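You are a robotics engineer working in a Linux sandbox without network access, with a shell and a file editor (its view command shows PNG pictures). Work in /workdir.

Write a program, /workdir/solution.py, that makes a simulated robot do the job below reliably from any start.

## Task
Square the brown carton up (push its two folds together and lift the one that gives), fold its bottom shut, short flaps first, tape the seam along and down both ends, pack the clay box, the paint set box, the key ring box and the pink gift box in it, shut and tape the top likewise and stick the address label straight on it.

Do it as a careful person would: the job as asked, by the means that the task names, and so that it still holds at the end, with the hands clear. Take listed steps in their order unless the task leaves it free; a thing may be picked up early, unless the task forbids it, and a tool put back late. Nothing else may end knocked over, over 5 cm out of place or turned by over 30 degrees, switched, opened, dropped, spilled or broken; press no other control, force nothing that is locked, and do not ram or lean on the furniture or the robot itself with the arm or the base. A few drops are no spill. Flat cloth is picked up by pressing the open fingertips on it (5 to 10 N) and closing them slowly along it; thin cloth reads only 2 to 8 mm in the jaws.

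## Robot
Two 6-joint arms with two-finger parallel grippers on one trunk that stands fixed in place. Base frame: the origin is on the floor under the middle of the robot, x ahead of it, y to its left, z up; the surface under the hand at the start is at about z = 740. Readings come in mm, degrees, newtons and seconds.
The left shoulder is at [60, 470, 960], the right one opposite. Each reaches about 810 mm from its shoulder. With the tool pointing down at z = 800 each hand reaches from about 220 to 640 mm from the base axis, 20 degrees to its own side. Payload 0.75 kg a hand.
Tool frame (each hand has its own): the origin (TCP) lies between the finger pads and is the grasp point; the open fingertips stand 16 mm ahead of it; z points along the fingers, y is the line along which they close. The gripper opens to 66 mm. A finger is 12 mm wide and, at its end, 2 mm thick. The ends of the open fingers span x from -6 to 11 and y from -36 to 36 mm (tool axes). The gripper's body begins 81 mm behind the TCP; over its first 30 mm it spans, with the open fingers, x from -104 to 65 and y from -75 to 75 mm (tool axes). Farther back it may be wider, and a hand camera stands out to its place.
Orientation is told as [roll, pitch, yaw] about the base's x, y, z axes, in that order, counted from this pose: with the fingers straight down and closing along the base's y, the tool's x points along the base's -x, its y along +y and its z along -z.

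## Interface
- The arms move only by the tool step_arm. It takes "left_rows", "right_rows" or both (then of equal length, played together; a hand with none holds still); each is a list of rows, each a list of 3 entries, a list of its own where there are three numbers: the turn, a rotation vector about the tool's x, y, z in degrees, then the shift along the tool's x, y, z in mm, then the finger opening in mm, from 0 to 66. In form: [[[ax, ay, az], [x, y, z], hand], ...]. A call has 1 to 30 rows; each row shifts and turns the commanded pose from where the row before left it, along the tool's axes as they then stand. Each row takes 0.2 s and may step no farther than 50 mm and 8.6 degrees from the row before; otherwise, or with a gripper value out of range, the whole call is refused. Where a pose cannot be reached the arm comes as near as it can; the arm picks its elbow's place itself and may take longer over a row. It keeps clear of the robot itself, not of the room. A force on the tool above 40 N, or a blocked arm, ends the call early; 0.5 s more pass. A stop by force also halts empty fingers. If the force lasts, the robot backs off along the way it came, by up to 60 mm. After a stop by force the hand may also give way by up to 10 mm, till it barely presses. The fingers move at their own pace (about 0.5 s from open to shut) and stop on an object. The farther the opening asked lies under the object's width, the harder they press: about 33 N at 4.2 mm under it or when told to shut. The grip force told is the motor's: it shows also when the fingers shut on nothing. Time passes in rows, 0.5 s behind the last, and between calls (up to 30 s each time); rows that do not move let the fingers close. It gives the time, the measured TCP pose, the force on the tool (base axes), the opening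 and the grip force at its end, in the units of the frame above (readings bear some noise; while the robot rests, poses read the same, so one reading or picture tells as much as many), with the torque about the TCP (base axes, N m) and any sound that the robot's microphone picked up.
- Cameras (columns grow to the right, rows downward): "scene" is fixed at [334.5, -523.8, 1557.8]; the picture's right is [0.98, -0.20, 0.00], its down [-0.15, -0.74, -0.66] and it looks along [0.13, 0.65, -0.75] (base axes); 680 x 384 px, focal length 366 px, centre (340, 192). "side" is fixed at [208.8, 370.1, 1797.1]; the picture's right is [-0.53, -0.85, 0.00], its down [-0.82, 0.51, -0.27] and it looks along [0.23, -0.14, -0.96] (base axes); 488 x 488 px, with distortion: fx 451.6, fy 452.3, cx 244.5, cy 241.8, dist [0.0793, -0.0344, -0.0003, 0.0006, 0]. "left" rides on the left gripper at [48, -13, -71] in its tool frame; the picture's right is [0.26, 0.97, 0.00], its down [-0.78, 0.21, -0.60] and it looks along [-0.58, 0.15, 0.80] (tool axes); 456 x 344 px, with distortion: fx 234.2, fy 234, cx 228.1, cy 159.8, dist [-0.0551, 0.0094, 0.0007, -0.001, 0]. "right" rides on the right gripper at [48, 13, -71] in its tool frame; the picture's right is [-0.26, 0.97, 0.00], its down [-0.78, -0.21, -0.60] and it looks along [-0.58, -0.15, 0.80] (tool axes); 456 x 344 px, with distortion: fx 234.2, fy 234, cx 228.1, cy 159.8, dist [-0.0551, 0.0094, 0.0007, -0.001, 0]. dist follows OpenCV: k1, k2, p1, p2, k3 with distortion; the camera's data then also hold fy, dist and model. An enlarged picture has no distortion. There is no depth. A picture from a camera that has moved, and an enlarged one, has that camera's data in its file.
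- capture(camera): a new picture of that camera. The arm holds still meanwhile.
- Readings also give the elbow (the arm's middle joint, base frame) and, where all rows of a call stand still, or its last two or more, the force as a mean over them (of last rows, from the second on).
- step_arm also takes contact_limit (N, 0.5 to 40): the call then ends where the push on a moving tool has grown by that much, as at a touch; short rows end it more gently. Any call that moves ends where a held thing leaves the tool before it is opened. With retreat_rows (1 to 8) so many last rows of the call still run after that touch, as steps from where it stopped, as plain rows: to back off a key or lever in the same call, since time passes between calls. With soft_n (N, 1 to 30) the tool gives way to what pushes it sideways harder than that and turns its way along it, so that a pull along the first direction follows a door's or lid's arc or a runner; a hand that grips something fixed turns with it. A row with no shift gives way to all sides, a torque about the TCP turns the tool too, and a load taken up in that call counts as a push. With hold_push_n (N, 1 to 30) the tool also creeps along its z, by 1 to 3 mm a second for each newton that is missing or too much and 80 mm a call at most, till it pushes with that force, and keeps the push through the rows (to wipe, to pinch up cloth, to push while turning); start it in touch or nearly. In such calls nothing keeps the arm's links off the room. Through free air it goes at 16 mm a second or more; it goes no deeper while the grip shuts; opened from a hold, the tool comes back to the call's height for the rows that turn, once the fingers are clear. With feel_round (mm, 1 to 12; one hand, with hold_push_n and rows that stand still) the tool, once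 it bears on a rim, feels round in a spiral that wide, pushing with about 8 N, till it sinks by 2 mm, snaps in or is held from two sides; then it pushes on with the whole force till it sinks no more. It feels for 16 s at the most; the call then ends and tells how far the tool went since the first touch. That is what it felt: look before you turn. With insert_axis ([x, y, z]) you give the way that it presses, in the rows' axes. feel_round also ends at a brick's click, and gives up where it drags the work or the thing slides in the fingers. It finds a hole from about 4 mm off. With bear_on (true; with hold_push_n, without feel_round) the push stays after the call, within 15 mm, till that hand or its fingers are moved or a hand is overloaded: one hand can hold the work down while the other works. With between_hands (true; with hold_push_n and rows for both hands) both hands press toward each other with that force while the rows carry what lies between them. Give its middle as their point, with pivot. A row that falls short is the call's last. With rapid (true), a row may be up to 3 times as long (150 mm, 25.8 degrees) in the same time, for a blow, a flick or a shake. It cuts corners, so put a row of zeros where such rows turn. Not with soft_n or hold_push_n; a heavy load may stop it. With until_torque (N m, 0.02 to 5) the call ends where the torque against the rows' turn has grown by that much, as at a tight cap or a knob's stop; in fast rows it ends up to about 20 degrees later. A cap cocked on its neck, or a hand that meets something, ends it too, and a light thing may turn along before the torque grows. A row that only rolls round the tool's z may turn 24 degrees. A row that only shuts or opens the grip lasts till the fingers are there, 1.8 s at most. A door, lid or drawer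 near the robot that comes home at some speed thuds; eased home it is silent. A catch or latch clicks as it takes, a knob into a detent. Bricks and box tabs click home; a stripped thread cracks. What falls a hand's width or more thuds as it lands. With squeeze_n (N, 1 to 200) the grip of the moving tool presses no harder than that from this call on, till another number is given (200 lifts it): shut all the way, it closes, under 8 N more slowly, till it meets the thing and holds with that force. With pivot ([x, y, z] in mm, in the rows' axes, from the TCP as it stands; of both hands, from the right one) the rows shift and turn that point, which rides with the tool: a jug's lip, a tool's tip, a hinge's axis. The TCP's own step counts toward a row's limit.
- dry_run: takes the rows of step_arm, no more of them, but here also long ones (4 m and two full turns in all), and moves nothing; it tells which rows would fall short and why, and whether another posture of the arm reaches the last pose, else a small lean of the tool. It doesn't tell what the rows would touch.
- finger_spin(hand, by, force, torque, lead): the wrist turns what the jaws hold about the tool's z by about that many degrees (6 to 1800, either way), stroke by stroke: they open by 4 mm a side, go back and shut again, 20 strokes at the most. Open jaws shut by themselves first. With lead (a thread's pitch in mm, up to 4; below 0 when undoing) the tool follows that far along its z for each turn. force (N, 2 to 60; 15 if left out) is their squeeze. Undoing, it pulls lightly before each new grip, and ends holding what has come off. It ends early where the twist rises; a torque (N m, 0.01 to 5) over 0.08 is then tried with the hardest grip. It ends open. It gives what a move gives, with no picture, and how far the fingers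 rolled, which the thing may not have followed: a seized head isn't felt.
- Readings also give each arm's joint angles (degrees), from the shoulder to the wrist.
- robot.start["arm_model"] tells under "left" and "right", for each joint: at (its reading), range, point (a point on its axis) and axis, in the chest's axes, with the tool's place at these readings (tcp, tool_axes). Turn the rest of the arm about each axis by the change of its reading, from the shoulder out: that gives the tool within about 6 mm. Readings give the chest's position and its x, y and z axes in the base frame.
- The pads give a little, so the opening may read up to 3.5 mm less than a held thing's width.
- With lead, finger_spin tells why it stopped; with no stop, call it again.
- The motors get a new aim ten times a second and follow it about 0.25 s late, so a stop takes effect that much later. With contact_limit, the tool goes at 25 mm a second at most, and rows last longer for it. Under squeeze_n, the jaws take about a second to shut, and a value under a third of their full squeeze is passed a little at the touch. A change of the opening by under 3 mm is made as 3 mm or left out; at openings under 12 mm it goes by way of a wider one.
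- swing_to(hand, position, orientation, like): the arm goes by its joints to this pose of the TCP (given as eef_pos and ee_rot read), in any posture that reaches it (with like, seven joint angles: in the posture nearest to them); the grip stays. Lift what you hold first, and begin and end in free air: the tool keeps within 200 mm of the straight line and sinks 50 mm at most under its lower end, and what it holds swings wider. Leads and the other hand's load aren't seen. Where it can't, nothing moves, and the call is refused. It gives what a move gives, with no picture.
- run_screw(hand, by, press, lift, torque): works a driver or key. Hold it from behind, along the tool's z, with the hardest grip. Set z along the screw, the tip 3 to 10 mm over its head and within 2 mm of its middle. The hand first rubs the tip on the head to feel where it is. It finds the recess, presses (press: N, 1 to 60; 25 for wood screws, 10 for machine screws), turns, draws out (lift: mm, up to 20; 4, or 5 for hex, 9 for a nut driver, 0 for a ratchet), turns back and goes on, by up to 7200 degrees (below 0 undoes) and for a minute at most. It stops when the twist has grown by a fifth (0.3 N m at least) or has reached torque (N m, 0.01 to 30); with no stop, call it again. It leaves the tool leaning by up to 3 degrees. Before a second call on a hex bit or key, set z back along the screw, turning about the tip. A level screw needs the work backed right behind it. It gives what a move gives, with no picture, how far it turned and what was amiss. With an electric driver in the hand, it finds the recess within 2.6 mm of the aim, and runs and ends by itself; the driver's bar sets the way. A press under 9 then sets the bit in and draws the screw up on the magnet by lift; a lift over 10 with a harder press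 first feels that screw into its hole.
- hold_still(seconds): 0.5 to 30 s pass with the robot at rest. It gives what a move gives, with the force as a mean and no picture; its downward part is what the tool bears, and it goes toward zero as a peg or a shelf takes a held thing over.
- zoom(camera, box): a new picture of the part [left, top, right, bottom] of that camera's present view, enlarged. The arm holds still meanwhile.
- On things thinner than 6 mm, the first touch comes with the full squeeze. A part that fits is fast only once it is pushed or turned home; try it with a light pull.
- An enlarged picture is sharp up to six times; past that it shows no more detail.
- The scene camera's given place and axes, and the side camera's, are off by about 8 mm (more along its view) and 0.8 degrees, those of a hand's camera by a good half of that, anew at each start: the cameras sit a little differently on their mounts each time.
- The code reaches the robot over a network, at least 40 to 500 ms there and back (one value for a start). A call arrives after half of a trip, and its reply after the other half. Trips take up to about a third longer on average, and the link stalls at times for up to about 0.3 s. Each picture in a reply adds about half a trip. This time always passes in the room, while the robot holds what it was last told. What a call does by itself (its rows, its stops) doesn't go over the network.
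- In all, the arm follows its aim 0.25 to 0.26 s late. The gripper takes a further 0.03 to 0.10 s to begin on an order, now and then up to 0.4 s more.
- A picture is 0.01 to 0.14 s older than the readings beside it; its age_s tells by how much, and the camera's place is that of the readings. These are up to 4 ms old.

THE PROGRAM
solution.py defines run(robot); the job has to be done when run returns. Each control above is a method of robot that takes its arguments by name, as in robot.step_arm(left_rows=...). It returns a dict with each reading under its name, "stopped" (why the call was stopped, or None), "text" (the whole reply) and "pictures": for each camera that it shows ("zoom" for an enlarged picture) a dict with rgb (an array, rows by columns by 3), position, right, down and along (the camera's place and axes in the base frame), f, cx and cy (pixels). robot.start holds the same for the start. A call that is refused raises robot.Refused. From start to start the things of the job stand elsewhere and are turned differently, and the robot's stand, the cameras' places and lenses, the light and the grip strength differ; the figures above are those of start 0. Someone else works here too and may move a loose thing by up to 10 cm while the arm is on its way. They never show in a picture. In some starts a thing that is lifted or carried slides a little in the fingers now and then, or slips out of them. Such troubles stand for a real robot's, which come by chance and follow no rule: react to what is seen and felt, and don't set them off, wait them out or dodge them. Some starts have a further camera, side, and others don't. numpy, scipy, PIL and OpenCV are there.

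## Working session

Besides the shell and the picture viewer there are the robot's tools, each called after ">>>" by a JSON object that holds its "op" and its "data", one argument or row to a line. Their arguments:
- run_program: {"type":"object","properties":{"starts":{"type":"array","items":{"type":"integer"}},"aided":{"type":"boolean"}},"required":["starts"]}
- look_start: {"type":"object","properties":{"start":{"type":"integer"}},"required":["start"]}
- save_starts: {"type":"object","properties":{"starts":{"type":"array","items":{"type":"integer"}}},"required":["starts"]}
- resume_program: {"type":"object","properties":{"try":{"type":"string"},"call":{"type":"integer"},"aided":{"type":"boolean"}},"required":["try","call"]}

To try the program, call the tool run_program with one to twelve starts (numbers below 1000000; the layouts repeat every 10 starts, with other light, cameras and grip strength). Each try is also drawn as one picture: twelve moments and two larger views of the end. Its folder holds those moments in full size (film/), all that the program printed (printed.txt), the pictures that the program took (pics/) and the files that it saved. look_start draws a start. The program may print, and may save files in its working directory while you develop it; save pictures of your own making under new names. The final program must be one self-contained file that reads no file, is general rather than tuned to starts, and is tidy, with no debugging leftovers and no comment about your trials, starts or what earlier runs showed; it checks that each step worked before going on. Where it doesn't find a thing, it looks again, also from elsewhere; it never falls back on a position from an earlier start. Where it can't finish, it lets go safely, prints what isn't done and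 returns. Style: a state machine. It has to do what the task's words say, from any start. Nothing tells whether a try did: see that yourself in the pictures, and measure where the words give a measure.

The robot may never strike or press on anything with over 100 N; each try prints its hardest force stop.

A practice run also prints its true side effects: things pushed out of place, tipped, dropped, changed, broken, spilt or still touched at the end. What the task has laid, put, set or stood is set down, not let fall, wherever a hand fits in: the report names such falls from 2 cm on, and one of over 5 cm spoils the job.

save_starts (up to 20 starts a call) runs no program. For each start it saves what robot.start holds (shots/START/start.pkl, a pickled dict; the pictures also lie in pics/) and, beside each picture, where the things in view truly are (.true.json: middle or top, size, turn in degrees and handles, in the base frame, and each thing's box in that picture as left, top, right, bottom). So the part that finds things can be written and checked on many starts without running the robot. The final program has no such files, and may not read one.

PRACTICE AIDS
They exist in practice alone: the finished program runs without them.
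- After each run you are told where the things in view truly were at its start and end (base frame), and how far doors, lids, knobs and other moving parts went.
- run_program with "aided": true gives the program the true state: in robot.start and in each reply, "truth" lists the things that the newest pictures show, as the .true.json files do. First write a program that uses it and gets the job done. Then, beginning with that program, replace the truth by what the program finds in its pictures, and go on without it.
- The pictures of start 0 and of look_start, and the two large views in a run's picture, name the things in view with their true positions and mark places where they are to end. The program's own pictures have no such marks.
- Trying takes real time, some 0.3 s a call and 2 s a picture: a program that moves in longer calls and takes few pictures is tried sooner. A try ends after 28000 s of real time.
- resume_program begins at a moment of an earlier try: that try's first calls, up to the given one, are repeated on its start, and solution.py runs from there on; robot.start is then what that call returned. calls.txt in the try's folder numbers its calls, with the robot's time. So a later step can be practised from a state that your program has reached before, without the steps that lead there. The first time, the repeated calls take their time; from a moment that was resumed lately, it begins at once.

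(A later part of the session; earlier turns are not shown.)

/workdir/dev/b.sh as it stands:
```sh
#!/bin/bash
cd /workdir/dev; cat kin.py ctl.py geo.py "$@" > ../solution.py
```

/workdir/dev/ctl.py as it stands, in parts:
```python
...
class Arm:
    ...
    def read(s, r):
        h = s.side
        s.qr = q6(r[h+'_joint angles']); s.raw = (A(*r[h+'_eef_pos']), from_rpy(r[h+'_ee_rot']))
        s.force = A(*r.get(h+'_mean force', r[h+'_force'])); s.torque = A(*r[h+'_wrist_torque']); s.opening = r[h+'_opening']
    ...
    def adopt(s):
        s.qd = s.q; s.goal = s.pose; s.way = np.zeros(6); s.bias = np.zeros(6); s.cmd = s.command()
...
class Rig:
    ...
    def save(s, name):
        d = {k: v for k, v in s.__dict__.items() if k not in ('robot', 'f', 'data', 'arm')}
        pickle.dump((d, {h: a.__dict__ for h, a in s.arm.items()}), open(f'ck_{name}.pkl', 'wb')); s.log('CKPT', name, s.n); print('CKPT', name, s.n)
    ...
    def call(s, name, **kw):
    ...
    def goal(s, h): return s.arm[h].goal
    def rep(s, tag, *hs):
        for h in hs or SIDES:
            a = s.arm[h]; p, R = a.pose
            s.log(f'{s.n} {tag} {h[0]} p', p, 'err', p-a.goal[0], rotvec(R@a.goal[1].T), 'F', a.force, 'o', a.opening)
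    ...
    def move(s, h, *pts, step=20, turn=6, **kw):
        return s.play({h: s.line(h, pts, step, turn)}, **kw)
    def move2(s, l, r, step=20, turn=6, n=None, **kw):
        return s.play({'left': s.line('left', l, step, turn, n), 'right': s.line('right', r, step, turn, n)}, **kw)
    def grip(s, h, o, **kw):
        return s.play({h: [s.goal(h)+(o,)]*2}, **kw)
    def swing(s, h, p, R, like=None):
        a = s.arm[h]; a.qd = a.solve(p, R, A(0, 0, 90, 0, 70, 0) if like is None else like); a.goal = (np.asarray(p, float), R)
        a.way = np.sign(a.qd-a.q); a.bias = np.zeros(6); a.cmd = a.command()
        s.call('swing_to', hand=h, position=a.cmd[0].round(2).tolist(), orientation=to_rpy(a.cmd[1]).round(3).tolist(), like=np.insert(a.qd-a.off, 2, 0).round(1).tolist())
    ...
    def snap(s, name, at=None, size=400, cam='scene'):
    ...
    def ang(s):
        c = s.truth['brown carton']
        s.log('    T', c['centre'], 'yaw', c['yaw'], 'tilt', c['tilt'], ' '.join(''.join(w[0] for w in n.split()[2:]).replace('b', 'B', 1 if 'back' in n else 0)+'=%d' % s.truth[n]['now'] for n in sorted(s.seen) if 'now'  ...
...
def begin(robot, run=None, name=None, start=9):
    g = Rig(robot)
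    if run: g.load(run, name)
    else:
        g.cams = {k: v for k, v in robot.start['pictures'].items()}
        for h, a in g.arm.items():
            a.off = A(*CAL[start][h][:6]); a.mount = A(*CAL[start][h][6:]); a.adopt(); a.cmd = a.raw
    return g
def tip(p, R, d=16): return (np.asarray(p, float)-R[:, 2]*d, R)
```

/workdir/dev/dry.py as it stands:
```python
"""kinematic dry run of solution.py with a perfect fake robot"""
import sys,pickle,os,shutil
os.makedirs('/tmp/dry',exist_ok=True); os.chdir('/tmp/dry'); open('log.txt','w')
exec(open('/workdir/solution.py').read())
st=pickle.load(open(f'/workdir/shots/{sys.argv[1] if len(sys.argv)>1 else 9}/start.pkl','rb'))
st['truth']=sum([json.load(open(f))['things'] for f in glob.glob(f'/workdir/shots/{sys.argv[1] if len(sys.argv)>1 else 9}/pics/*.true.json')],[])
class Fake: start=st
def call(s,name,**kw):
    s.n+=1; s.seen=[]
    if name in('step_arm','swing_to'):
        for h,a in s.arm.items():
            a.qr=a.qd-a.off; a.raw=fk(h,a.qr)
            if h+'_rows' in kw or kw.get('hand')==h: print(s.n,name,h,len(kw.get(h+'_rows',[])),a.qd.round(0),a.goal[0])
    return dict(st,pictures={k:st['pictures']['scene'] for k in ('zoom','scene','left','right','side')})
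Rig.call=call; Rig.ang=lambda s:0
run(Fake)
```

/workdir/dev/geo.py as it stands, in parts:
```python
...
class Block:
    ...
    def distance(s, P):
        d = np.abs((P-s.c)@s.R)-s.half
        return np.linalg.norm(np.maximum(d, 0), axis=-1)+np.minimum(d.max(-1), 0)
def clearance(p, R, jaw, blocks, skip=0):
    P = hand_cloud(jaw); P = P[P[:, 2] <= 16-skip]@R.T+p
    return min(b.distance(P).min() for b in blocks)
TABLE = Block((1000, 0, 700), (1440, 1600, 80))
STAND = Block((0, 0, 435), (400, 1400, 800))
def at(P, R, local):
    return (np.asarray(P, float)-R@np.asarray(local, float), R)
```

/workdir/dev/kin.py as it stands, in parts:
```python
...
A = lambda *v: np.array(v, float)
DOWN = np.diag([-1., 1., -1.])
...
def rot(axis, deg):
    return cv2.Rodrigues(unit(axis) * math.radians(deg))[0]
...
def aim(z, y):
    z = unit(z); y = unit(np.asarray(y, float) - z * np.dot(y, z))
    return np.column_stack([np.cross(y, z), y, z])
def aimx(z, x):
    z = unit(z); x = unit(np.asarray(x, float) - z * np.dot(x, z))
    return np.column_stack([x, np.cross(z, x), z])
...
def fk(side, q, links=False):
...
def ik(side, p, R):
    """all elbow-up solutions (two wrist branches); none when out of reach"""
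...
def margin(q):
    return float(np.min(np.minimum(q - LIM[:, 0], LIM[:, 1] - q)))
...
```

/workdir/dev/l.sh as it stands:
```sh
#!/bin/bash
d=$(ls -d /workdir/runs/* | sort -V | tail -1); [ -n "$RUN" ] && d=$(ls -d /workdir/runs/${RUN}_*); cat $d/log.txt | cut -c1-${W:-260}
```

>>> {"op": "resume_program", "data": {
  "try": "runs/018_start9",
  "call": 9,
  "aided": true
}}

```text
start 9: the program ran to its end; ended at 46 s after 20 calls; force stops 0; side effects: none; picture: runs/020_start9/film.png
truly, at the start (base frame, mm): brown carton middle [430.0, 100.0, 742.0], turned -90.0 degrees; clay box middle [344.0, 476.0, 765.0], turned 67.0 degrees; brown carton inside top [385.0, 100.0, 818.0], turned -90.0 degrees; paint set box middle [415.0, 441.0, 763.0], turned 60.0 degrees; key ring box middle [487.0, 406.0, 761.0], turned 70.0 degrees; pink gift box middle [559.0, 371.0, 767.0], turned 57.0 degrees; address label middle [469.0, -250.0, 815.0], turned -90.0 degrees; brown carton back bottom flap middle [341.0, -50.0, 751.0], turned to 0.0 degrees (shut 90.0, open 0.0); brown carton back wall middle [430.0, -50.0, 751.0], turned to 178.0 degrees (shut 90.0, open 0.0); brown carton front bottom flap middle [341.0, 100.0, 742.0], turned to 0.0 degrees (shut 90.0, open 0.0); brown carton left bottom flap middle [345.0, 135.0, 748.0], turned to 0.0 degrees (shut 90.0, open 0.0); order ware board middle [449.0, 419.0, 744.0], turned 64.0 degrees; brown carton left wall middle [430.0, 135.0, 748.0], turned to 2.0 degrees (shut 90.0, open 0.0); door lever middle [89.0, 671.0, 1021.0], turned to -0.0 degrees (shut 0.0, open 40.0); brown carton back top flap middle [519.0, -50.0, 751.0], turned to 0.0 degrees (shut 90.0, open 0.0); brown carton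 front top flap middle [519.0, 100.0, 742.0], turned to 0.0 degrees (shut 90.0, open 0.0)
truly, at the end (base frame, mm): brown carton middle [402.0, 81.0, 742.0], turned -93.0 degrees; clay box middle [344.0, 476.0, 765.0], turned 67.0 degrees; brown carton inside top [357.0, 84.0, 818.0], turned -93.0 degrees; paint set box middle [415.0, 441.0, 763.0], turned 60.0 degrees; key ring box middle [487.0, 406.0, 761.0], turned 70.0 degrees; pink gift box middle [559.0, 371.0, 767.0], turned 57.0 degrees; address label middle [469.0, -250.0, 815.0], turned -90.0 degrees; brown carton left wall middle [404.0, 124.0, 777.0], turned to 25.2 degrees (shut 90.0, open 0.0); brown carton left bottom flap middle [319.0, 129.0, 777.0], turned to 0.0 degrees (shut 90.0, open 0.0); brown carton front bottom flap middle [313.0, 86.0, 742.0], turned to 0.0 degrees (shut 90.0, open 0.0); brown carton left top flap middle [489.0, 120.0, 777.0], turned to 0.0 degrees (shut 90.0, open 0.0); brown carton back wall middle [395.0, -54.0, 809.0], turned to 154.8 degrees (shut 90.0, open 0.0); brown carton back top flap middle [483.0, -59.0, 809.0], turned to 0.0 degrees (shut 90.0, open 0.0); brown carton front top flap middle [491.0, 77.0, 742.0], turned to 0.2 degrees (shut 90.0, open 0.0); brown carton back bottom flap middle [306.0, -50.0, 809.0], turned to 0.0 degrees (shut 90.0, open 0.0); brown carton right wall middle [393.0, -97.0, 774.0], turned to 25.2 degrees (shut 90.0, open 0.0)
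truly, parts that move: brown carton back bottom flap turns from 90 (shut) to 0 (open) degrees: 0 at the start, 0 to 0 on the way, 0 at the end; brown carton back wall turns from 90 (shut) to 0 (open) degrees: 178 at the start, 104.1 to 178 on the way, 154.8 at the end; brown carton front bottom flap turns from 90 (shut) to 0 (open) degrees: 0 at the start, 0 to 0.1 on the way, 0 at the end; brown carton left bottom flap turns from 90 (shut) to 0 (open) degrees: 0 at the start, 0 to 0 on the way, 0 at the end; brown carton left wall turns from 90 (shut) to 0 (open) degrees: 2 at the start, 2 to 75.9 on the way, 25.2 at the end; door lever turns from 0 (shut) to 40 (open) degrees: -0 at the start, -0 to -0 on the way, -0 at the end; brown carton back top flap turns from 90 (shut) to 0 (open) degrees: 0 at the start, 0 to 0 on the way, 0 at the end; brown carton front top flap turns from 90 (shut) to 0 (open) degrees: 0 at the start, 0 to 0.2 on the way, 0.2 at the end
CKPT turned 17
CKPT sq 23
```

```bash
cd /workdir/dev; ./l.sh; python3 mos.py 3 420 's0*.jpg'
```

```text
12 pop l p [415.  216.8 769.2] err [14.  23.1 -1. ] [ 0.5 -0.4  2.1] F [-5.5 14.6  3.7] o 65.9
12 pop r p [402.6 -92.3 806. ] err [ 17.3 -24.8  -8. ] [-1.7  0.5 -1.5] F [ 1.5 -8.3 -7.3] o 65.9
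    T [409.0, 135.0, 742.0] yaw -93.0 tilt 0 Bbf=0 Btf=0 Bw=165 fbf=0 ftf=0 lbf=0 ltf=0 lw=14 rtf=0
14 relax l p [412.5 220.4 769. ] err [ 2.2  3.1 -0.2] [0.4 0.1 0.3] F [ 7.6 -2.6 -5.2] o 65.9
14 relax r p [398.2 -93.8 806.5] err [ 3.9 -6.2 -3.2] [-0.4  0.4 -0.2] F [ 9.1  7.2 -5.7] o 65.9
    T [406.0, 139.0, 747.0] yaw -93.0 tilt 3 Bbf=0 Btf=0 Bw=173 fbf=0 ftf=0 lbf=0 ltf=0 lw=6 rtf=0
16 turn l p [382.7 251.4 763.2] err [ 1.   1.7 -0.5] [0.  0.4 0.5] F [ 7.8 -4.5 -5.8] o 65.9
16 turn r p [397.5 -93.1 807. ] err [ 3.2 -5.5 -2.7] [-0.3  0.4 -0.2] F [ 7.6  5.  -5.5] o 65.9
    T [404.0, 140.0, 748.0] yaw -92.0 tilt 3 Bbf=0 Btf=0 Bw=174 fbf=0 ftf=0 lbf=0 ltf=0 lw=6 rtf=0
CKPT turned 17
18 th45 l p [387.8 244.1 764.7] err [ 6.2 16.8 -1.8] [0.9 0.6 2.8] F [-6.1 12.5  2.9] o 65.9
18 th45 r p [ 402.5 -102.1  870.1] err [  8.4 -11.5  -3.4] [-0.9 -0.2 -0.9] F [ 1.4 -5.9 -3.7] o 65.9
    T [409.0, 136.0, 764.0] yaw -92.0 tilt 12 Bbf=0 Btf=0 Bw=174 fbf=0 lbf=0 ltf=0 lw=5 rtf=0 rw=5
20 th70 l p [385.6 225.8 764.2] err [ 4.  13.2 -3.7] [1.3 0.6 2.3] F [ 9.1  0.9 -7.2] o 65.9
20 th70 r p [404.6 -67.5 907.2] err [ 8.8 -9.   2.6] [ 0.1 -0.1 -1.3] F [ -6.8 -11.4   4.5] o 65.9
    T [408.0, 108.0, 743.0] yaw -92.0 tilt 1 Btf=0 Bw=120 fbf=0 lbf=0 ltf=0 lw=59 rbf=0 rtf=0 rw=59
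22 th90 l p [393.  222.2 763.1] err [11.4 21.6 -4.9] [1.2 0.8 3.5] F [-0.6 12.   1.1] o 65.9
22 th90 r p [412.6 -37.  923.5] err [ 15.1 -11.9  12.8] [ 1.  -0.1 -2.1] F [ -7.6 -15.8  16.1] o 65.5
    T [414.0, 102.0, 744.0] yaw -93.0 tilt 1 Bbf=0 Btf=0 Bw=104 fbf=0 lbf=0 ltf=0 lw=75 rtf=0 rw=75
CKPT sq 23
24 rel l p [383.4 208.6 763.7] err [ 1.8  8.  -4.4] [0.7 0.7 1.3] F [-0.4  3.1  0.2] o 65.9
24 rel r p [401.2 -57.4 921.8] err [ 3.7 -2.3  1.2] [ 0.2 -0.1 -0.4] F [ 7.6  6.3 -3.2] o 65.9
    T [404.0, 87.0, 744.0] yaw -93.0 tilt 1 Bbf=0 Btf=0 Bw=106 fbf=0 lbf=0 ltf=0 lw=73 rtf=0 rw=73
26 rel l p [380.3 204.2 763.9] err [-1.4  3.7 -4.2] [0.5 0.5 0.3] F [-0.5  0.6  1. ] o 65.9
26 rel r p [ 398.5 -104.   951. ] err [0.9 1.2 0.4] [ 0.2 -0.1 -0.1] F [ 8.7  5.6 -3.4] o 65.9
    T [402.0, 81.0, 742.0] yaw -93.0 tilt 0 Bbf=0 Btf=0 Bw=154 fbf=0 ftf=0 lbf=0 ltf=0 lw=25 rw=25
28 rel l p [380.9 203.7 764.3] err [-0.7  3.1 -3.7] [0.4 0.4 0.3] F [-1.1  0.9  0.8] o 65.9
28 rel r p [ 397.3 -104.5  950.6] err [-0.2  0.7 -0. ] [ 0.2  0.1 -0. ] F [ 7.2  5.9 -3.1] o 65.9
    T [402.0, 81.0, 742.0] yaw -93.0 tilt 0 Bbf=0 Btf=0 Bw=154 fbf=0 ftf=0 lbf=0 ltf=0 lw=25 rw=25
/workdir/runs/020_start9 9 (945, 1260, 3)
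```

View /workdir/pics/m.png

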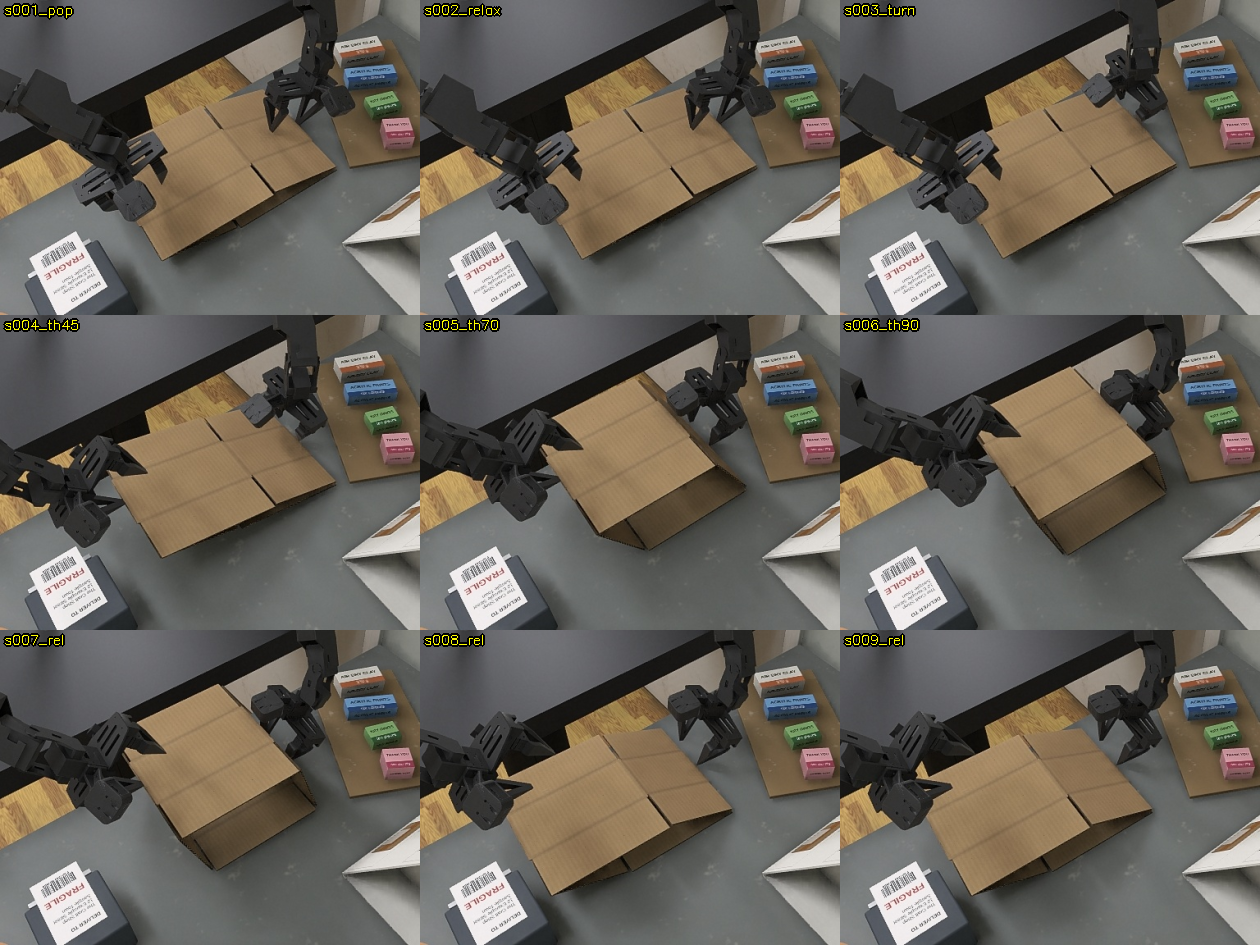

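```bash
cd /workdir/dev; cat >> ctl.py <<'EOF'
def fresh(robot, run, name):
    g = begin(robot, run, name); g.r = robot.start
    for h, a in g.arm.items(): a.read(robot.start); a.adopt(); a.jaw = min(66, max(0, round(a.opening)))
    return g
EOF
cat > t13.py <<'EOF'
def run(robot):
    g = fresh(robot, '020', 'sq'); g.n = 27; C = A(420, 60, 820)
    def look(n): g.rep(n); g.snap(n, C, 560); g.ang()
    g.move('left', (g.goal('left')[0]+Z*130,))
    look('start')
    c = g.truth['brown carton']; G = rot(Z, c['yaw']+90); O = A(*c['centre'][:2], 0)
    RL = G@aim(A(.8, -.3, -1), Y)
    Rr = lambda y, z, x=0, t=15: at(O+G@A(x, y, z), G@rot(X, t)@DOWN, (0, -33, 16))
    g.swing('left', *tip(O+G@A(-165, 0, 830), RL)); g.grip('left', 0)
    g.move('left', tip(O+G@A(-140, -10, 765), RL), tip(O+G@A(-115, -10, 753), RL), tip(O+G@A(-115, -10, 741), RL), step=8); look('pin')
    def fold(th, sq=4, under=10):
        t = math.radians(th); r = 150-under; return -110-r*math.cos(t)-4*math.sin(t), 743.5+r*math.sin(t)-4*math.cos(t)
    y, z = fold(25)
    g.swing('right', *Rr(y-25, 900, t=35))
    g.move('right', Rr(y-25, z-3, t=35), Rr(y, z-3, t=35), step=10); look('under')
    g.save('under'); a = 25
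    for b in (90, 110, 130, 145):
        g.move('right', *[Rr(*fold(t), t=35+15*math.sin(math.radians(min(t-25, 90)*2))) for t in np.arange(a+5, b+1, 5)], step=15); look(f'th{b}')
        if g.truth['brown carton back wall']['now'] > 180-b+12: break
        g.move('right', *[Rr(*fold(t), t=35+15*math.sin(math.radians(min(t-25, 90)*2))) for t in np.arange(b-5, b-61, -5)], step=15); look(f'back{b}')
        a = b-60
    g.save('over')
EOF
./b.sh t13.py; python3 dry.py | tail -22
```

```text
28 step_arm left 7 [  8.  -4.  65.   2. 119.   9.] [ 357.9  422.7 1209.8]
30 swing_to left 0 [ 79.  14. 130. -74.  34. 135.] [239.7 114.8 842.2]
31 step_arm left 2 [ 79.  14. 130. -74.  34. 135.] [239.7 114.8 842.2]
32 step_arm left 15 [  71.   33.  123. -101.   29.  158.] [289.1 102.2 753.2]
34 swing_to right 0 [ 32.  14. 104.  39.  47.  12.] [ 401.1 -143.4  932. ]
35 step_arm right 14 [ 35.  28. 105.  52.  35.  -2.] [ 402.4 -118.4  828.1]
CKPT under 36
37 step_arm right 14 [44. 30. 86. 53. 39. 11.] [408.6  -0.7 918.4]
CKPT over 38
```

```bash
cd /workdir/dev; cat >> geo.py <<'EOF'
def arm_cloud(h, q):
    p, R, el, wr = fk(h, q, True)
    return np.linspace(wr, el, 8)
def best_pose(h, point, local, jaw, blocks, want, spread=60, skip=30, rolls=range(0, 360, 15), pen=0.1):
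    res = []
    for a in range(0, spread+1, 8):
        for b in range(0, 360, 20 if a else 360):
            B = aimx(want, A(.1, .2, 1)); d = B@rot(Z, b)@rot(X, a)@Z
            for roll in rolls:
                R = aimx(d, A(.001, 0, 1))@rot(Z, roll); p, _ = at(point, R, local)
                for q in ik(h, p, R):
                    if margin(q) < 10 or abs(q[3]) > 110 or abs(q[4]) < 18: continue
                    c = min(clearance(p, R, jaw, blocks, skip), min(k.distance(arm_cloud(h, q)).min() for k in blocks)-35)
                    res.append((c-pen*a, c, d, roll, q, R))
    return sorted(res, key=lambda r: -r[0])
EOF
cat > s2.py <<'EOF'
for f in ('kin','ctl','geo'): exec(open(f+'.py').read())
np.set_printoptions(precision=2)
for r in best_pose('left',A(294,75,744),(0,0,16),0,[TABLE,STAND,Block((402,50,820),(251,560,160))],A(.8,-.4,-.7),spread=40,skip=45)[:6]: print(r[:5])
EOF
python3 s2.py
```

```text
(np.float64(-23.602962518199707), np.float64(-22.802962518199706), array([ 0.61, -0.32, -0.72]), 180, array([  72.7 ,   34.43,  121.66, -107.83,   31.04,  146.3 ]))
(np.float64(-23.602962518199707), np.float64(-22.802962518199706), array([ 0.61, -0.32, -0.72]), 180, array([ 72.7 ,  34.43, 121.66,  72.17, -31.04, -33.7 ]))
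(np.float64(-23.650914867499587), np.float64(-22.050914867499586), array([ 0.62, -0.14, -0.77]), 180, array([ 74.68,  35.89, 113.14, -75.71,  35.46, 128.33]))
(np.float64(-23.650914867499587), np.float64(-22.050914867499586), array([ 0.62, -0.14, -0.77]), 180, array([ 74.68,  35.89, 113.14, 104.29, -35.46, -51.67]))
(np.float64(-23.989579907879193), np.float64(-23.189579907879192), array([ 0.64, -0.28, -0.72]), 180, array([  73.94,   35.13,  119.98, -100.96,   33.07,  143.72]))
(np.float64(-23.989579907879193), np.float64(-23.189579907879192), array([ 0.64, -0.28, -0.72]), 180, array([ 73.94,  35.13, 119.98,  79.04, -33.07, -36.28]))
```

```bash
cd /workdir/dev; cat > t13.py <<'EOF'
def run(robot):
    g = begin(robot, '018', 'touch'); C = A(420, 60, 820)
    c = g.truth['brown carton']; G = rot(Z, c['yaw']+90); O = A(*c['centre'][:2], 0)
    L = lambda y, z, x=0, t=28: at(O+G@A(x, y, z), G@rot(X, -t)@DOWN, (0, -2, 16))+(0,)
    Rr = lambda y, z, x=0, t=15: at(O+G@A(x, y, z), G@rot(X, t)@DOWN, (0, -33, 16))
    def look(n): g.rep(n); g.snap(n, C, 600); g.ang()
    g.move('left', (g.goal('left')[0]+Z*30,), L(118, 775), L(118, 743), step=8)
    g.move2([L(116-8, 742.5)], [Rr(-266+8, 748.5)], step=3)
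    g.move2([L(116-26, 743, -5)], [Rr(-266+26, 753, -6)], step=3); look('squeeze')
    def both(th):
        t = math.radians(th); sq = np.interp(th, [2, 15, 35, 60, 90], [26, 26, 18, 10, 6]); sh = -np.interp(th, [15, 90], [0, 60])
        r = 150-np.interp(th, [10, 45], [0, 16])
        return (L(110-sq+sh, 743+sq*.08, -sq*.3, t=np.interp(th, [40, 90], [28, 44])),
                Rr(-110-r*math.cos(t)-3*math.sin(t)+sq+sh, 744+r*math.sin(t)+sq*.3, -sq*.4, t=np.interp(th, [8, 45, 90, 140], [15, 40, 45, 25])))
    for a, b in ((2, 15), (15, 35), (35, 60), (60, 90)):
        w = [both(t) for t in np.linspace(a, b, 11)[1:]]
        g.move2([x[0] for x in w], [x[1] for x in w], n=1); look(f'th{b}')
    g.save('sq')
    w = [both(t) for t in np.linspace(90, 104, 7)[1:]]
    g.move2([(x[0][0]+A(0, 3*i, 0), x[0][1]) for i, x in enumerate(w)], [x[1] for x in w], n=1); look('th104')
    g.move('left', (g.goal('left')[0]+A(0, 60, 70),), (g.goal('left')[0]+A(0, 140, 130),), step=12); look('leftoff')
    g.save('off')
    g.move('right', *[both(t)[1] for t in np.arange(108, 131, 4)], step=12); look('th130')
    g.move('right', *[both(t)[1] for t in np.arange(126, 70, -4)], step=12); look('back')
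EOF
./b.sh t13.py; python3 dry.py | tail -22
```

```text
10 step_arm left 13 [ 18.  32. 115.  49.  37. -27.] [412.7 263.1 756.2]
11 step_arm left 4 [ 19.  32. 114.  50.  36. -25.] [412.1 253.1 755.7]
11 step_arm right 4 [44. 38. 91. 16. 40. 36.] [393.9 -93.9 772.5]
12 step_arm left 7 [ 22.  32. 114.  50.  35. -24.] [406.2 235.4 756.2]
12 step_arm right 7 [46. 39. 89. 15. 42. 39.] [388.9 -75.7 777. ]
14 step_arm left 10 [ 23.  32. 114.  51.  35. -23.] [403.1 229.6 758.3]
14 step_arm right 10 [46. 34. 90. 19. 42. 37.] [385.1 -65.  816.2]
16 step_arm left 10 [ 24.  33. 113.  50.  35. -21.] [405.1 221.4 757.6]
16 step_arm right 10 [42. 27. 98. 40. 37. 17.] [388.1 -67.7 860.4]
18 step_arm left 10 [ 23.  35. 113.  62.  37. -33.] [406.9 210.7 755.9]
18 step_arm right 10 [41. 24. 98. 52. 38.  7.] [392.  -55.1 896.9]
20 step_arm left 10 [ 21.  38. 112.  76.  43. -47.] [407.2 192.6 753.6]
20 step_arm right 10 [43. 27. 92. 53. 38. 10.] [395.5 -18.6 914.4]
CKPT sq 21
22 step_arm left 6 [ 19.  38. 113.  75.  44. -48.] [407.2 207.6 753.6]
22 step_arm right 6 [47. 33. 80. 38. 41. 27.] [397.4  17.1 909.1]
24 step_arm left 17 [ -3.  15. 118.  51.  64. -36.] [407.2 347.6 883.6]
CKPT off 25
26 step_arm right 6 [53. 48. 54. 20. 54. 48.] [400.3  73.  881.7]
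28 step_arm right 14 [42. 25. 96. 52. 38.  9.] [393.6 -39.4 909.5]
```

>>> {"op": "resume_program", "data": {
  "try": "runs/018_start9",
  "call": 9,
  "aided": true
}}

```text
start 9: the program ran to its end; ended at 45 s after 20 calls; force stops 0; side effects: carton right is still touched; picture: runs/021_start9/film.png
truly, at the start (base frame, mm): brown carton middle [430.0, 100.0, 742.0], turned -90.0 degrees; clay box middle [344.0, 476.0, 765.0], turned 67.0 degrees; brown carton inside top [385.0, 100.0, 818.0], turned -90.0 degrees; paint set box middle [415.0, 441.0, 763.0], turned 60.0 degrees; key ring box middle [487.0, 406.0, 761.0], turned 70.0 degrees; pink gift box middle [559.0, 371.0, 767.0], turned 57.0 degrees; address label middle [469.0, -250.0, 815.0], turned -90.0 degrees; brown carton back bottom flap middle [341.0, -50.0, 751.0], turned to 0.0 degrees (shut 90.0, open 0.0); brown carton back wall middle [430.0, -50.0, 751.0], turned to 178.0 degrees (shut 90.0, open 0.0); brown carton front bottom flap middle [341.0, 100.0, 742.0], turned to 0.0 degrees (shut 90.0, open 0.0); brown carton left bottom flap middle [345.0, 135.0, 748.0], turned to 0.0 degrees (shut 90.0, open 0.0); order ware board middle [449.0, 419.0, 744.0], turned 64.0 degrees; brown carton left wall middle [430.0, 135.0, 748.0], turned to 2.0 degrees (shut 90.0, open 0.0); door lever middle [89.0, 671.0, 1021.0], turned to -0.0 degrees (shut 0.0, open 40.0); brown carton back top flap middle [519.0, -50.0, 751.0], turned to 0.0 degrees (shut 90.0, open 0.0); brown carton front top flap middle [519.0, 100.0, 742.0], turned to 0.0 degrees (shut 90.0, open 0.0)
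truly, at the end (base frame, mm): brown carton middle [393.0, 66.0, 742.0], turned -92.0 degrees; clay box middle [344.0, 476.0, 765.0], turned 67.0 degrees; brown carton inside top [349.0, 68.0, 818.0], turned -92.0 degrees; paint set box middle [415.0, 441.0, 763.0], turned 60.0 degrees; key ring box middle [487.0, 406.0, 761.0], turned 70.0 degrees; pink gift box middle [559.0, 371.0, 767.0], turned 57.0 degrees; address label middle [469.0, -250.0, 815.0], turned -90.0 degrees; brown carton back wall middle [393.0, 67.0, 895.0], turned to 89.5 degrees (shut 90.0, open 0.0); brown carton right wall middle [389.0, -45.0, 819.0], turned to 90.5 degrees (shut 90.0, open 0.0); brown carton back top flap middle [482.0, 64.0, 895.0], turned to 0.0 degrees (shut 90.0, open 0.0); brown carton right top flap middle [473.0, -49.0, 818.0], turned to -0.0 degrees (shut 90.0, open 0.0); brown carton back bottom flap middle [305.0, 71.0, 895.0], turned to 0.0 degrees (shut 90.0, open 0.0); brown carton right bottom flap middle [304.0, -41.0, 818.0], turned to -0.0 degrees (shut 90.0, open 0.0); order ware board middle [449.0, 419.0, 744.0], turned 64.0 degrees; brown carton left wall middle [398.0, 179.0, 819.0], turned to 90.5 degrees (shut 90.0, open 0.0); brown carton left bottom flap middle [313.0, 182.0, 819.0], turned to 0.0 degrees (shut 90.0, open 0.0)
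truly, parts that move: brown carton back bottom flap turns from 90 (shut) to 0 (open) degrees: 0 at the start, 0 to 0 on the way, 0 at the end; brown carton back wall turns from 90 (shut) to 0 (open) degrees: 178 at the start, 51 to 178 on the way, 89.5 at the end; brown carton front bottom flap turns from 90 (shut) to 0 (open) degrees: 0 at the start, 0 to 0.1 on the way, 0.1 at the end; brown carton left bottom flap turns from 90 (shut) to 0 (open) degrees: 0 at the start, 0 to 0 on the way, 0 at the end; brown carton left wall turns from 90 (shut) to 0 (open) degrees: 2 at the start, 2 to 129 on the way, 90.5 at the end; door lever turns from 0 (shut) to 40 (open) degrees: -0 at the start, -0 to -0 on the way, -0 at the end; brown carton back top flap turns from 90 (shut) to 0 (open) degrees: 0 at the start, 0 to 0 on the way, 0 at the end; brown carton front top flap turns from 90 (shut) to 0 (open) degrees: 0 at the start, 0 to 0 on the way, 0 at the end
CKPT sq 21
CKPT off 25
```

```bash
cd /workdir/dev; ./l.sh; python3 mos.py 3 420 's0*.jpg'
```

```text
12 squeeze l p [414.  252.7 755.3] err [ 7.8 17.3 -0.8] [0.5 0.1 1.3] F [-4.3 12.9  7.2] o 0.0
12 squeeze r p [400.4 -94.2 773.5] err [ 11.5 -18.5  -3.5] [-1.3  0.4 -1.1] F [ -8.4 -16.7   4.1] o 65.9
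    T [408.0, 137.0, 742.0] yaw -93.0 tilt 0 Bbf=0 Btf=0 Bw=178 fbf=0 ftf=0 lbf=0 ltf=0 lw=2
14 th15 l p [415.  251.8 755.9] err [11.9 22.3 -2.4] [ 0.8 -0.2  2.1] F [ 6.1 11.3 -7.9] o 0.0
14 th15 r p [404.1 -91.8 808.3] err [ 19.1 -26.8  -7.9] [-2.3  0.1 -1.5] F [ 8.1 -5.3 -4.3] o 66.1
    T [410.0, 137.0, 742.0] yaw -93.0 tilt 0 Bbf=0 Btf=0 Bw=165 fbf=0 ftf=0 lbf=0 ltf=0 lw=15 rtf=0
16 th35 l p [416.7 247.9 755.1] err [11.7 26.5 -2.5] [ 0.9 -0.2  2.7] F [-7.4 15.6  4.6] o 0.0
16 th35 r p [403.3 -83.2 861.6] err [ 15.2 -15.5   1.2] [-0.5 -0.7 -1.4] F [ 7.3 -2.3  2.1] o 65.9
    T [411.0, 131.0, 742.0] yaw -93.0 tilt 0 Bbf=0 Btf=0 Bw=145 fbf=0 lbf=0 ltf=0 lw=34 rtf=0 rw=34
18 th60 l p [416.1 228.5 754.1] err [ 9.2 17.8 -1.7] [ 0.8 -0.5  1.5] F [-0.2  7.5  4.4] o 0.0
18 th60 r p [408.3 -67.6 904. ] err [ 16.3 -12.5   7.1] [ 0.1 -0.9 -1.8] F [ 0.5 -6.8  1.5] o 65.9
    T [411.0, 110.0, 742.0] yaw -92.0 tilt 0 Bbf=0 Btf=0 Bw=122 lbf=0 ltf=0 lw=57 rbf=0 rtf=0 rw=57
20 th90 l p [416.1 206.9 751.9] err [ 8.9 14.4 -1.7] [ 0.5 -0.4  1.5] F [-2.4  8.3  2.5] o 0.0
20 th90 r p [409.5 -23.6 928.7] err [14.  -5.  14.3] [ 1.2 -0.7 -1.6] F [-2.1 -7.   9.9] o 64.8
    T [411.0, 87.0, 742.0] yaw -93.0 tilt 0 Bbf=0 Btf=0 Bw=93 lbf=0 ltf=0 lw=86 rbf=0 rtf=0 rw=86
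CKPT sq 21
22 th104 l p [412.3 217.8 751.5] err [ 5.1 10.2 -2.1] [0.4 0.7 1.9] F [  6.3   4.1 -10.6] o 0.0
22 th104 r p [411.4  12.6 926.3] err [14.  -4.5 17.2] [ 1.7 -0.8 -1.7] F [ -5.7 -10.7  11.7] o 65.2
    T [409.0, 86.0, 743.0] yaw -92.0 tilt 1 Bbf=0 Btf=0 Bw=80 lbf=0 ltf=0 lw=100 rbf=0 rtf=0 rw=100
24 leftoff l p [406.8 347.1 884. ] err [-0.4 -0.4  0.4] [-0.1  0.1 -0.1] F [ 0.1 -1.  -6.6] o 0.0
24 leftoff r p [409.7  15.3 926.2] err [12.3 -1.8 17.1] [ 1.7 -1.1 -1.1] F [-0.9 -3.9  9.3] o 64.8
    T [407.0, 86.0, 742.0] yaw -91.0 tilt 0 Bbf=0 Btf=0 Bw=80 lbf=0 lw=100 rbf=0 rtf=0 rw=100
CKPT off 25
26 th130 l p [407.3 347.4 884.8] err [ 0.2 -0.2  1.2] [-0.1 -0.1 -0.2] F [ 2.  -0.8 -5.4] o 0.0
26 th130 r p [402.6  75.4 894.7] err [ 2.3  2.3 13.1] [ 1.3 -0.4  0. ] F [-7.7 -8.5  3. ] o 65.2
    T [396.0, 72.0, 742.0] yaw -92.0 tilt 0 Bbf=0 Btf=0 Bw=51 lbf=0 lw=129 rbf=0 rtf=0 rw=129
28 back l p [407.5 347.4 885.4] err [ 0.3 -0.2  1.8] [-0.1 -0.2 -0.2] F [ 2.7 -0.8 -4.3] o 0.0
28 back r p [393.4 -32.4 929. ] err [-0.2  7.  19.5] [ 1.6 -0.8  0. ] F [2.7 5.1 8. ] o 64.8
    T [393.0, 66.0, 742.0] yaw -92.0 tilt 0 Bbf=0 Btf=0 Bw=89 lbf=0 lw=90 rbf=0 rtf=0 rw=90
/workdir/runs/021_start9 9 (945, 1260, 3)
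```

View /workdir/pics/m.png

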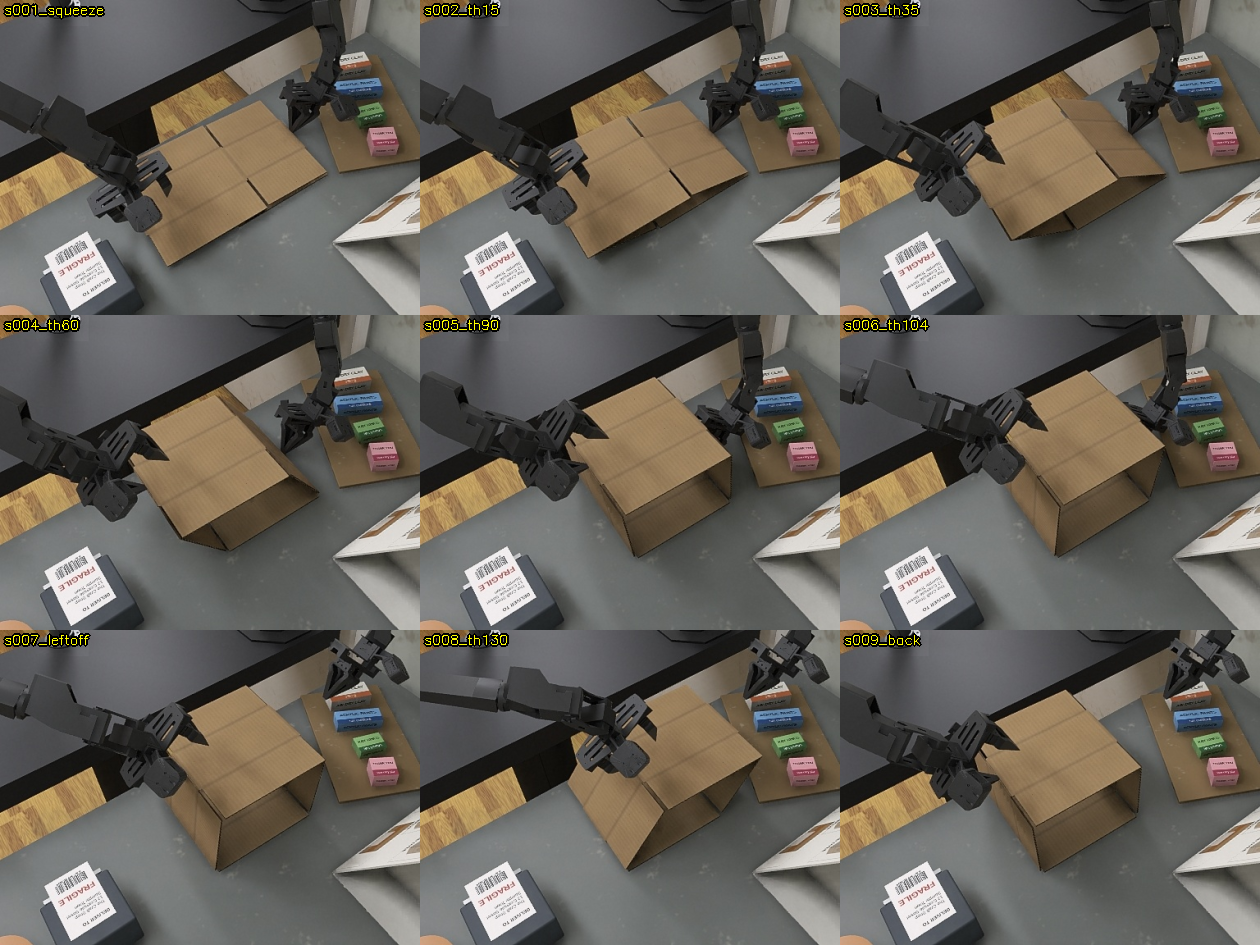

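```bash
cd /workdir/dev
cat > t14.py <<'EOF'
def run(robot):
    g = fresh(robot, '021', 'off'); g.n = 27; C = A(400, 60, 820)
    def look(n): g.snap(n, C, 500); g.ang()
    g.move('right', (g.goal('right')[0]+A(0, -15, 10),), (g.goal('right')[0]+A(0, -70, 70),), step=5); look('rel')
    g.call('hold_still', seconds=10); look('rel')
    g.call('hold_still', seconds=20); look('rel')
    g.swing('right', A(400, -150, 1000), DOWN); g.swing('left', A(400, 300, 1000), DOWN)
    g.snap('r', cam='right'); g.ang(); g.snap('l', cam='left'); g.ang(); g.snap('s', C, 500, cam='side'); g.ang()
    g.save('free')
EOF
./b.sh t14.py
```

```text
(no output)
```

>>> {"op": "resume_program", "data": {
  "try": "runs/021_start9",
  "call": 28,
  "aided": true
}}

```text
start 9: the program ran to its end; ended at 86 s after 11 calls; force stops 0; side effects: none; picture: runs/022_start9/film.png
truly, at the start (base frame, mm): brown carton middle [430.0, 100.0, 742.0], turned -90.0 degrees; clay box middle [344.0, 476.0, 765.0], turned 67.0 degrees; brown carton inside top [385.0, 100.0, 818.0], turned -90.0 degrees; paint set box middle [415.0, 441.0, 763.0], turned 60.0 degrees; key ring box middle [487.0, 406.0, 761.0], turned 70.0 degrees; pink gift box middle [559.0, 371.0, 767.0], turned 57.0 degrees; address label middle [469.0, -250.0, 815.0], turned -90.0 degrees; brown carton back bottom flap middle [341.0, -50.0, 751.0], turned to 0.0 degrees (shut 90.0, open 0.0); brown carton back wall middle [430.0, -50.0, 751.0], turned to 178.0 degrees (shut 90.0, open 0.0); brown carton front bottom flap middle [341.0, 100.0, 742.0], turned to 0.0 degrees (shut 90.0, open 0.0); brown carton left bottom flap middle [345.0, 135.0, 748.0], turned to 0.0 degrees (shut 90.0, open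 0.0); order ware board middle [449.0, 419.0, 744.0], turned 64.0 degrees; brown carton left wall middle [430.0, 135.0, 748.0], turned to 2.0 degrees (shut 90.0, open 0.0); door lever middle [89.0, 671.0, 1021.0], turned to -0.0 degrees (shut 0.0, open 40.0); brown carton back top flap middle [519.0, -50.0, 751.0], turned to 0.0 degrees (shut 90.0, open 0.0); brown carton front top flap middle [519.0, 100.0, 742.0], turned to 0.0 degrees (shut 90.0, open 0.0)
truly, at the end (base frame, mm): brown carton middle [393.0, 66.0, 742.0], turned -92.0 degrees; clay box middle [344.0, 476.0, 765.0], turned 67.0 degrees; brown carton inside top [349.0, 68.0, 818.0], turned -92.0 degrees; paint set box middle [415.0, 441.0, 763.0], turned 60.0 degrees; key ring box middle [487.0, 406.0, 761.0], turned 70.0 degrees; pink gift box middle [559.0, 371.0, 767.0], turned 57.0 degrees; address label middle [469.0, -250.0, 815.0], turned -90.0 degrees; brown carton back wall middle [391.0, 11.0, 885.0], turned to 111.6 degrees (shut 90.0, open 0.0); brown carton right wall middle [388.0, -73.0, 813.0], turned to 68.4 degrees (shut 90.0, open 0.0); brown carton back top flap middle [480.0, 8.0, 885.0], turned to 0.0 degrees (shut 90.0, open 0.0); brown carton right top flap middle [472.0, -77.0, 813.0], turned to -0.0 degrees (shut 90.0, open 0.0); brown carton back bottom flap middle [302.0, 15.0, 885.0], turned to 0.0 degrees (shut 90.0, open 0.0); brown carton right bottom flap middle [303.0, -69.0, 813.0], turned to -0.0 degrees (shut 90.0, open 0.0); brown carton left wall middle [397.0, 150.0, 814.0], turned to 68.5 degrees (shut 90.0, open 0.0); brown carton left bottom flap middle [312.0, 154.0, 814.0], turned to 0.0 degrees (shut 90.0, open 0.0); brown carton left top flap middle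 [482.0, 147.0, 814.0], turned to 0.0 degrees (shut 90.0, open 0.0)
truly, parts that move: brown carton back bottom flap turns from 90 (shut) to 0 (open) degrees: 0 at the start, 0 to 0 on the way, 0 at the end; brown carton back wall turns from 90 (shut) to 0 (open) degrees: 178 at the start, 51 to 178 on the way, 111.6 at the end; brown carton front bottom flap turns from 90 (shut) to 0 (open) degrees: 0 at the start, 0 to 0.1 on the way, 0.1 at the end; brown carton left bottom flap turns from 90 (shut) to 0 (open) degrees: 0 at the start, 0 to 0 on the way, 0 at the end; brown carton left wall turns from 90 (shut) to 0 (open) degrees: 2 at the start, 2 to 129 on the way, 68.5 at the end; door lever turns from 0 (shut) to 40 (open) degrees: -0 at the start, -0 to -0 on the way, -0 at the end; brown carton back top flap turns from 90 (shut) to 0 (open) degrees: 0 at the start, 0 to 0 on the way, 0 at the end; brown carton front top flap turns from 90 (shut) to 0 (open) degrees: 0 at the start, 0 to 0.1 on the way, 0.1 at the end
CKPT free 38
```

```bash
cd /workdir/dev; ./l.sh; python3 mos.py 3 420 's0*.jpg'; tail -22 ../runs/021*/calls.txt | cut -c1-100
```

```text
    T [393.0, 66.0, 742.0] yaw -92.0 tilt 0 Bbf=0 Btf=0 Bw=111 lbf=0 lw=68 rbf=0 rtf=0 rw=68
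    T [393.0, 66.0, 742.0] yaw -92.0 tilt 0 Bbf=0 Btf=0 Bw=111 lbf=0 lw=68 rbf=0 rtf=0 rw=68
    T [393.0, 66.0, 742.0] yaw -92.0 tilt 0 Bbf=0 Btf=0 Bw=111 lbf=0 lw=68 rbf=0 rtf=0 rw=68
    T [393.0, 66.0, 742.0] yaw -92.0 tilt 0 Bbf=0 Btf=0 Bw=111 lbf=0 ltf=0 lw=68 rbf=0 rtf=0 rw=68
    T [393.0, 66.0, 742.0] yaw -92.0 tilt 0 Bbf=0 Btf=0 Bw=111 lbf=0 ltf=0 lw=68 rbf=0 rtf=0 rw=68
    T [393.0, 66.0, 742.0] yaw -92.0 tilt 0 Bbf=0 Btf=0 Bw=111 lbf=0 ltf=0 lw=68 rbf=0 rtf=0 rw=68
CKPT free 38
/workdir/runs/022_start9 6 (735, 1260, 3)
8 14.5 s step_arm
9 14.6 s zoom
10 18.1 s step_arm
11 19.6 s step_arm
12 21.6 s step_arm
13 21.7 s zoom
14 24.5 s step_arm
15 24.6 s zoom
16 27.3 s step_arm
17 27.4 s zoom
18 30.2 s step_arm
19 30.3 s zoom
20 33.0 s step_arm
21 33.1 s zoom
22 35.0 s step_arm
23 35.2 s zoom
24 39.3 s step_arm
25 39.4 s zoom
26 41.3 s step_arm
27 41.4 s zoom
28 45.0 s step_arm
29 45.1 s zoom
```

```bash
cd /workdir/dev; cat > t14.py <<'EOF'
def run(robot):
    g = begin(robot, '022', 'free'); C = A(400, 100, 820); g.n = 39
    def look(n): g.snap(n, C, 600); g.ang()
    g.swing('left', A(300, 480, 1050), DOWN)
    for top in (150, 168):
        c = g.truth['brown carton']; G = rot(Z, c['yaw']+90); O = A(*c['centre'][:2], 0); a = g.truth['brown carton left wall']['now']
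        def corner(th, r):
            t = math.radians(th); P = A(0, -110-r*math.cos(t), 743.5+r*math.sin(t))
            return at(O+G@P, G@rot(X, np.interp(th, [60, 90, 170], [50, 42, 8]))@DOWN, (0, 0, -8))+(46,)
        if top == 150: g.swing('right', *corner(a-12, 200)[:2])
        g.move('right', corner(a-12, 185), corner(a-3, 166), step=8); g.rep('on', 'right')
        g.move('right', *[corner(t, np.interp(t, [a, a+10, 120, 150], [164, 158, 158, 166])) for t in np.linspace(a, top, 22)], step=15); g.rep('top', 'right'); look('top')
        g.move('right', *[corner(t, np.interp(t, [80, 110], [185, 168])) for t in np.linspace(top, 60, 22)], corner(60, 220), step=15); look('rest')
        g.save(f'r{top}')
EOF
./b.sh t14.py; python3 dry.py
```

```text
40 swing_to left 0 [ -2. -23. 115.  -0.  88.  -2.] [ 300.  480. 1050.]
41 swing_to right 0 [ 28.  15. 116.  71.  45. -23.] [ 385.5 -148.1  905.1]
42 step_arm right 7 [ 34.  20. 111.  71.  40. -19.] [ 387.  -106.7  889.3]Traceback (most recent call last):
  File "/workdir/dev/dry.py", line 16, in <module>
    run(Fake)
    ~~~^^^^^^
  File "<string>", line 273, in run
  File "<string>", line 162, in move
  File "<string>", line 144, in play
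  File "<string>", line 99, in row
  File "<string>", line 94, in solve
Unreachable: right [394.   95.4 827.9] [ 0.   0.3 -1. ]
```

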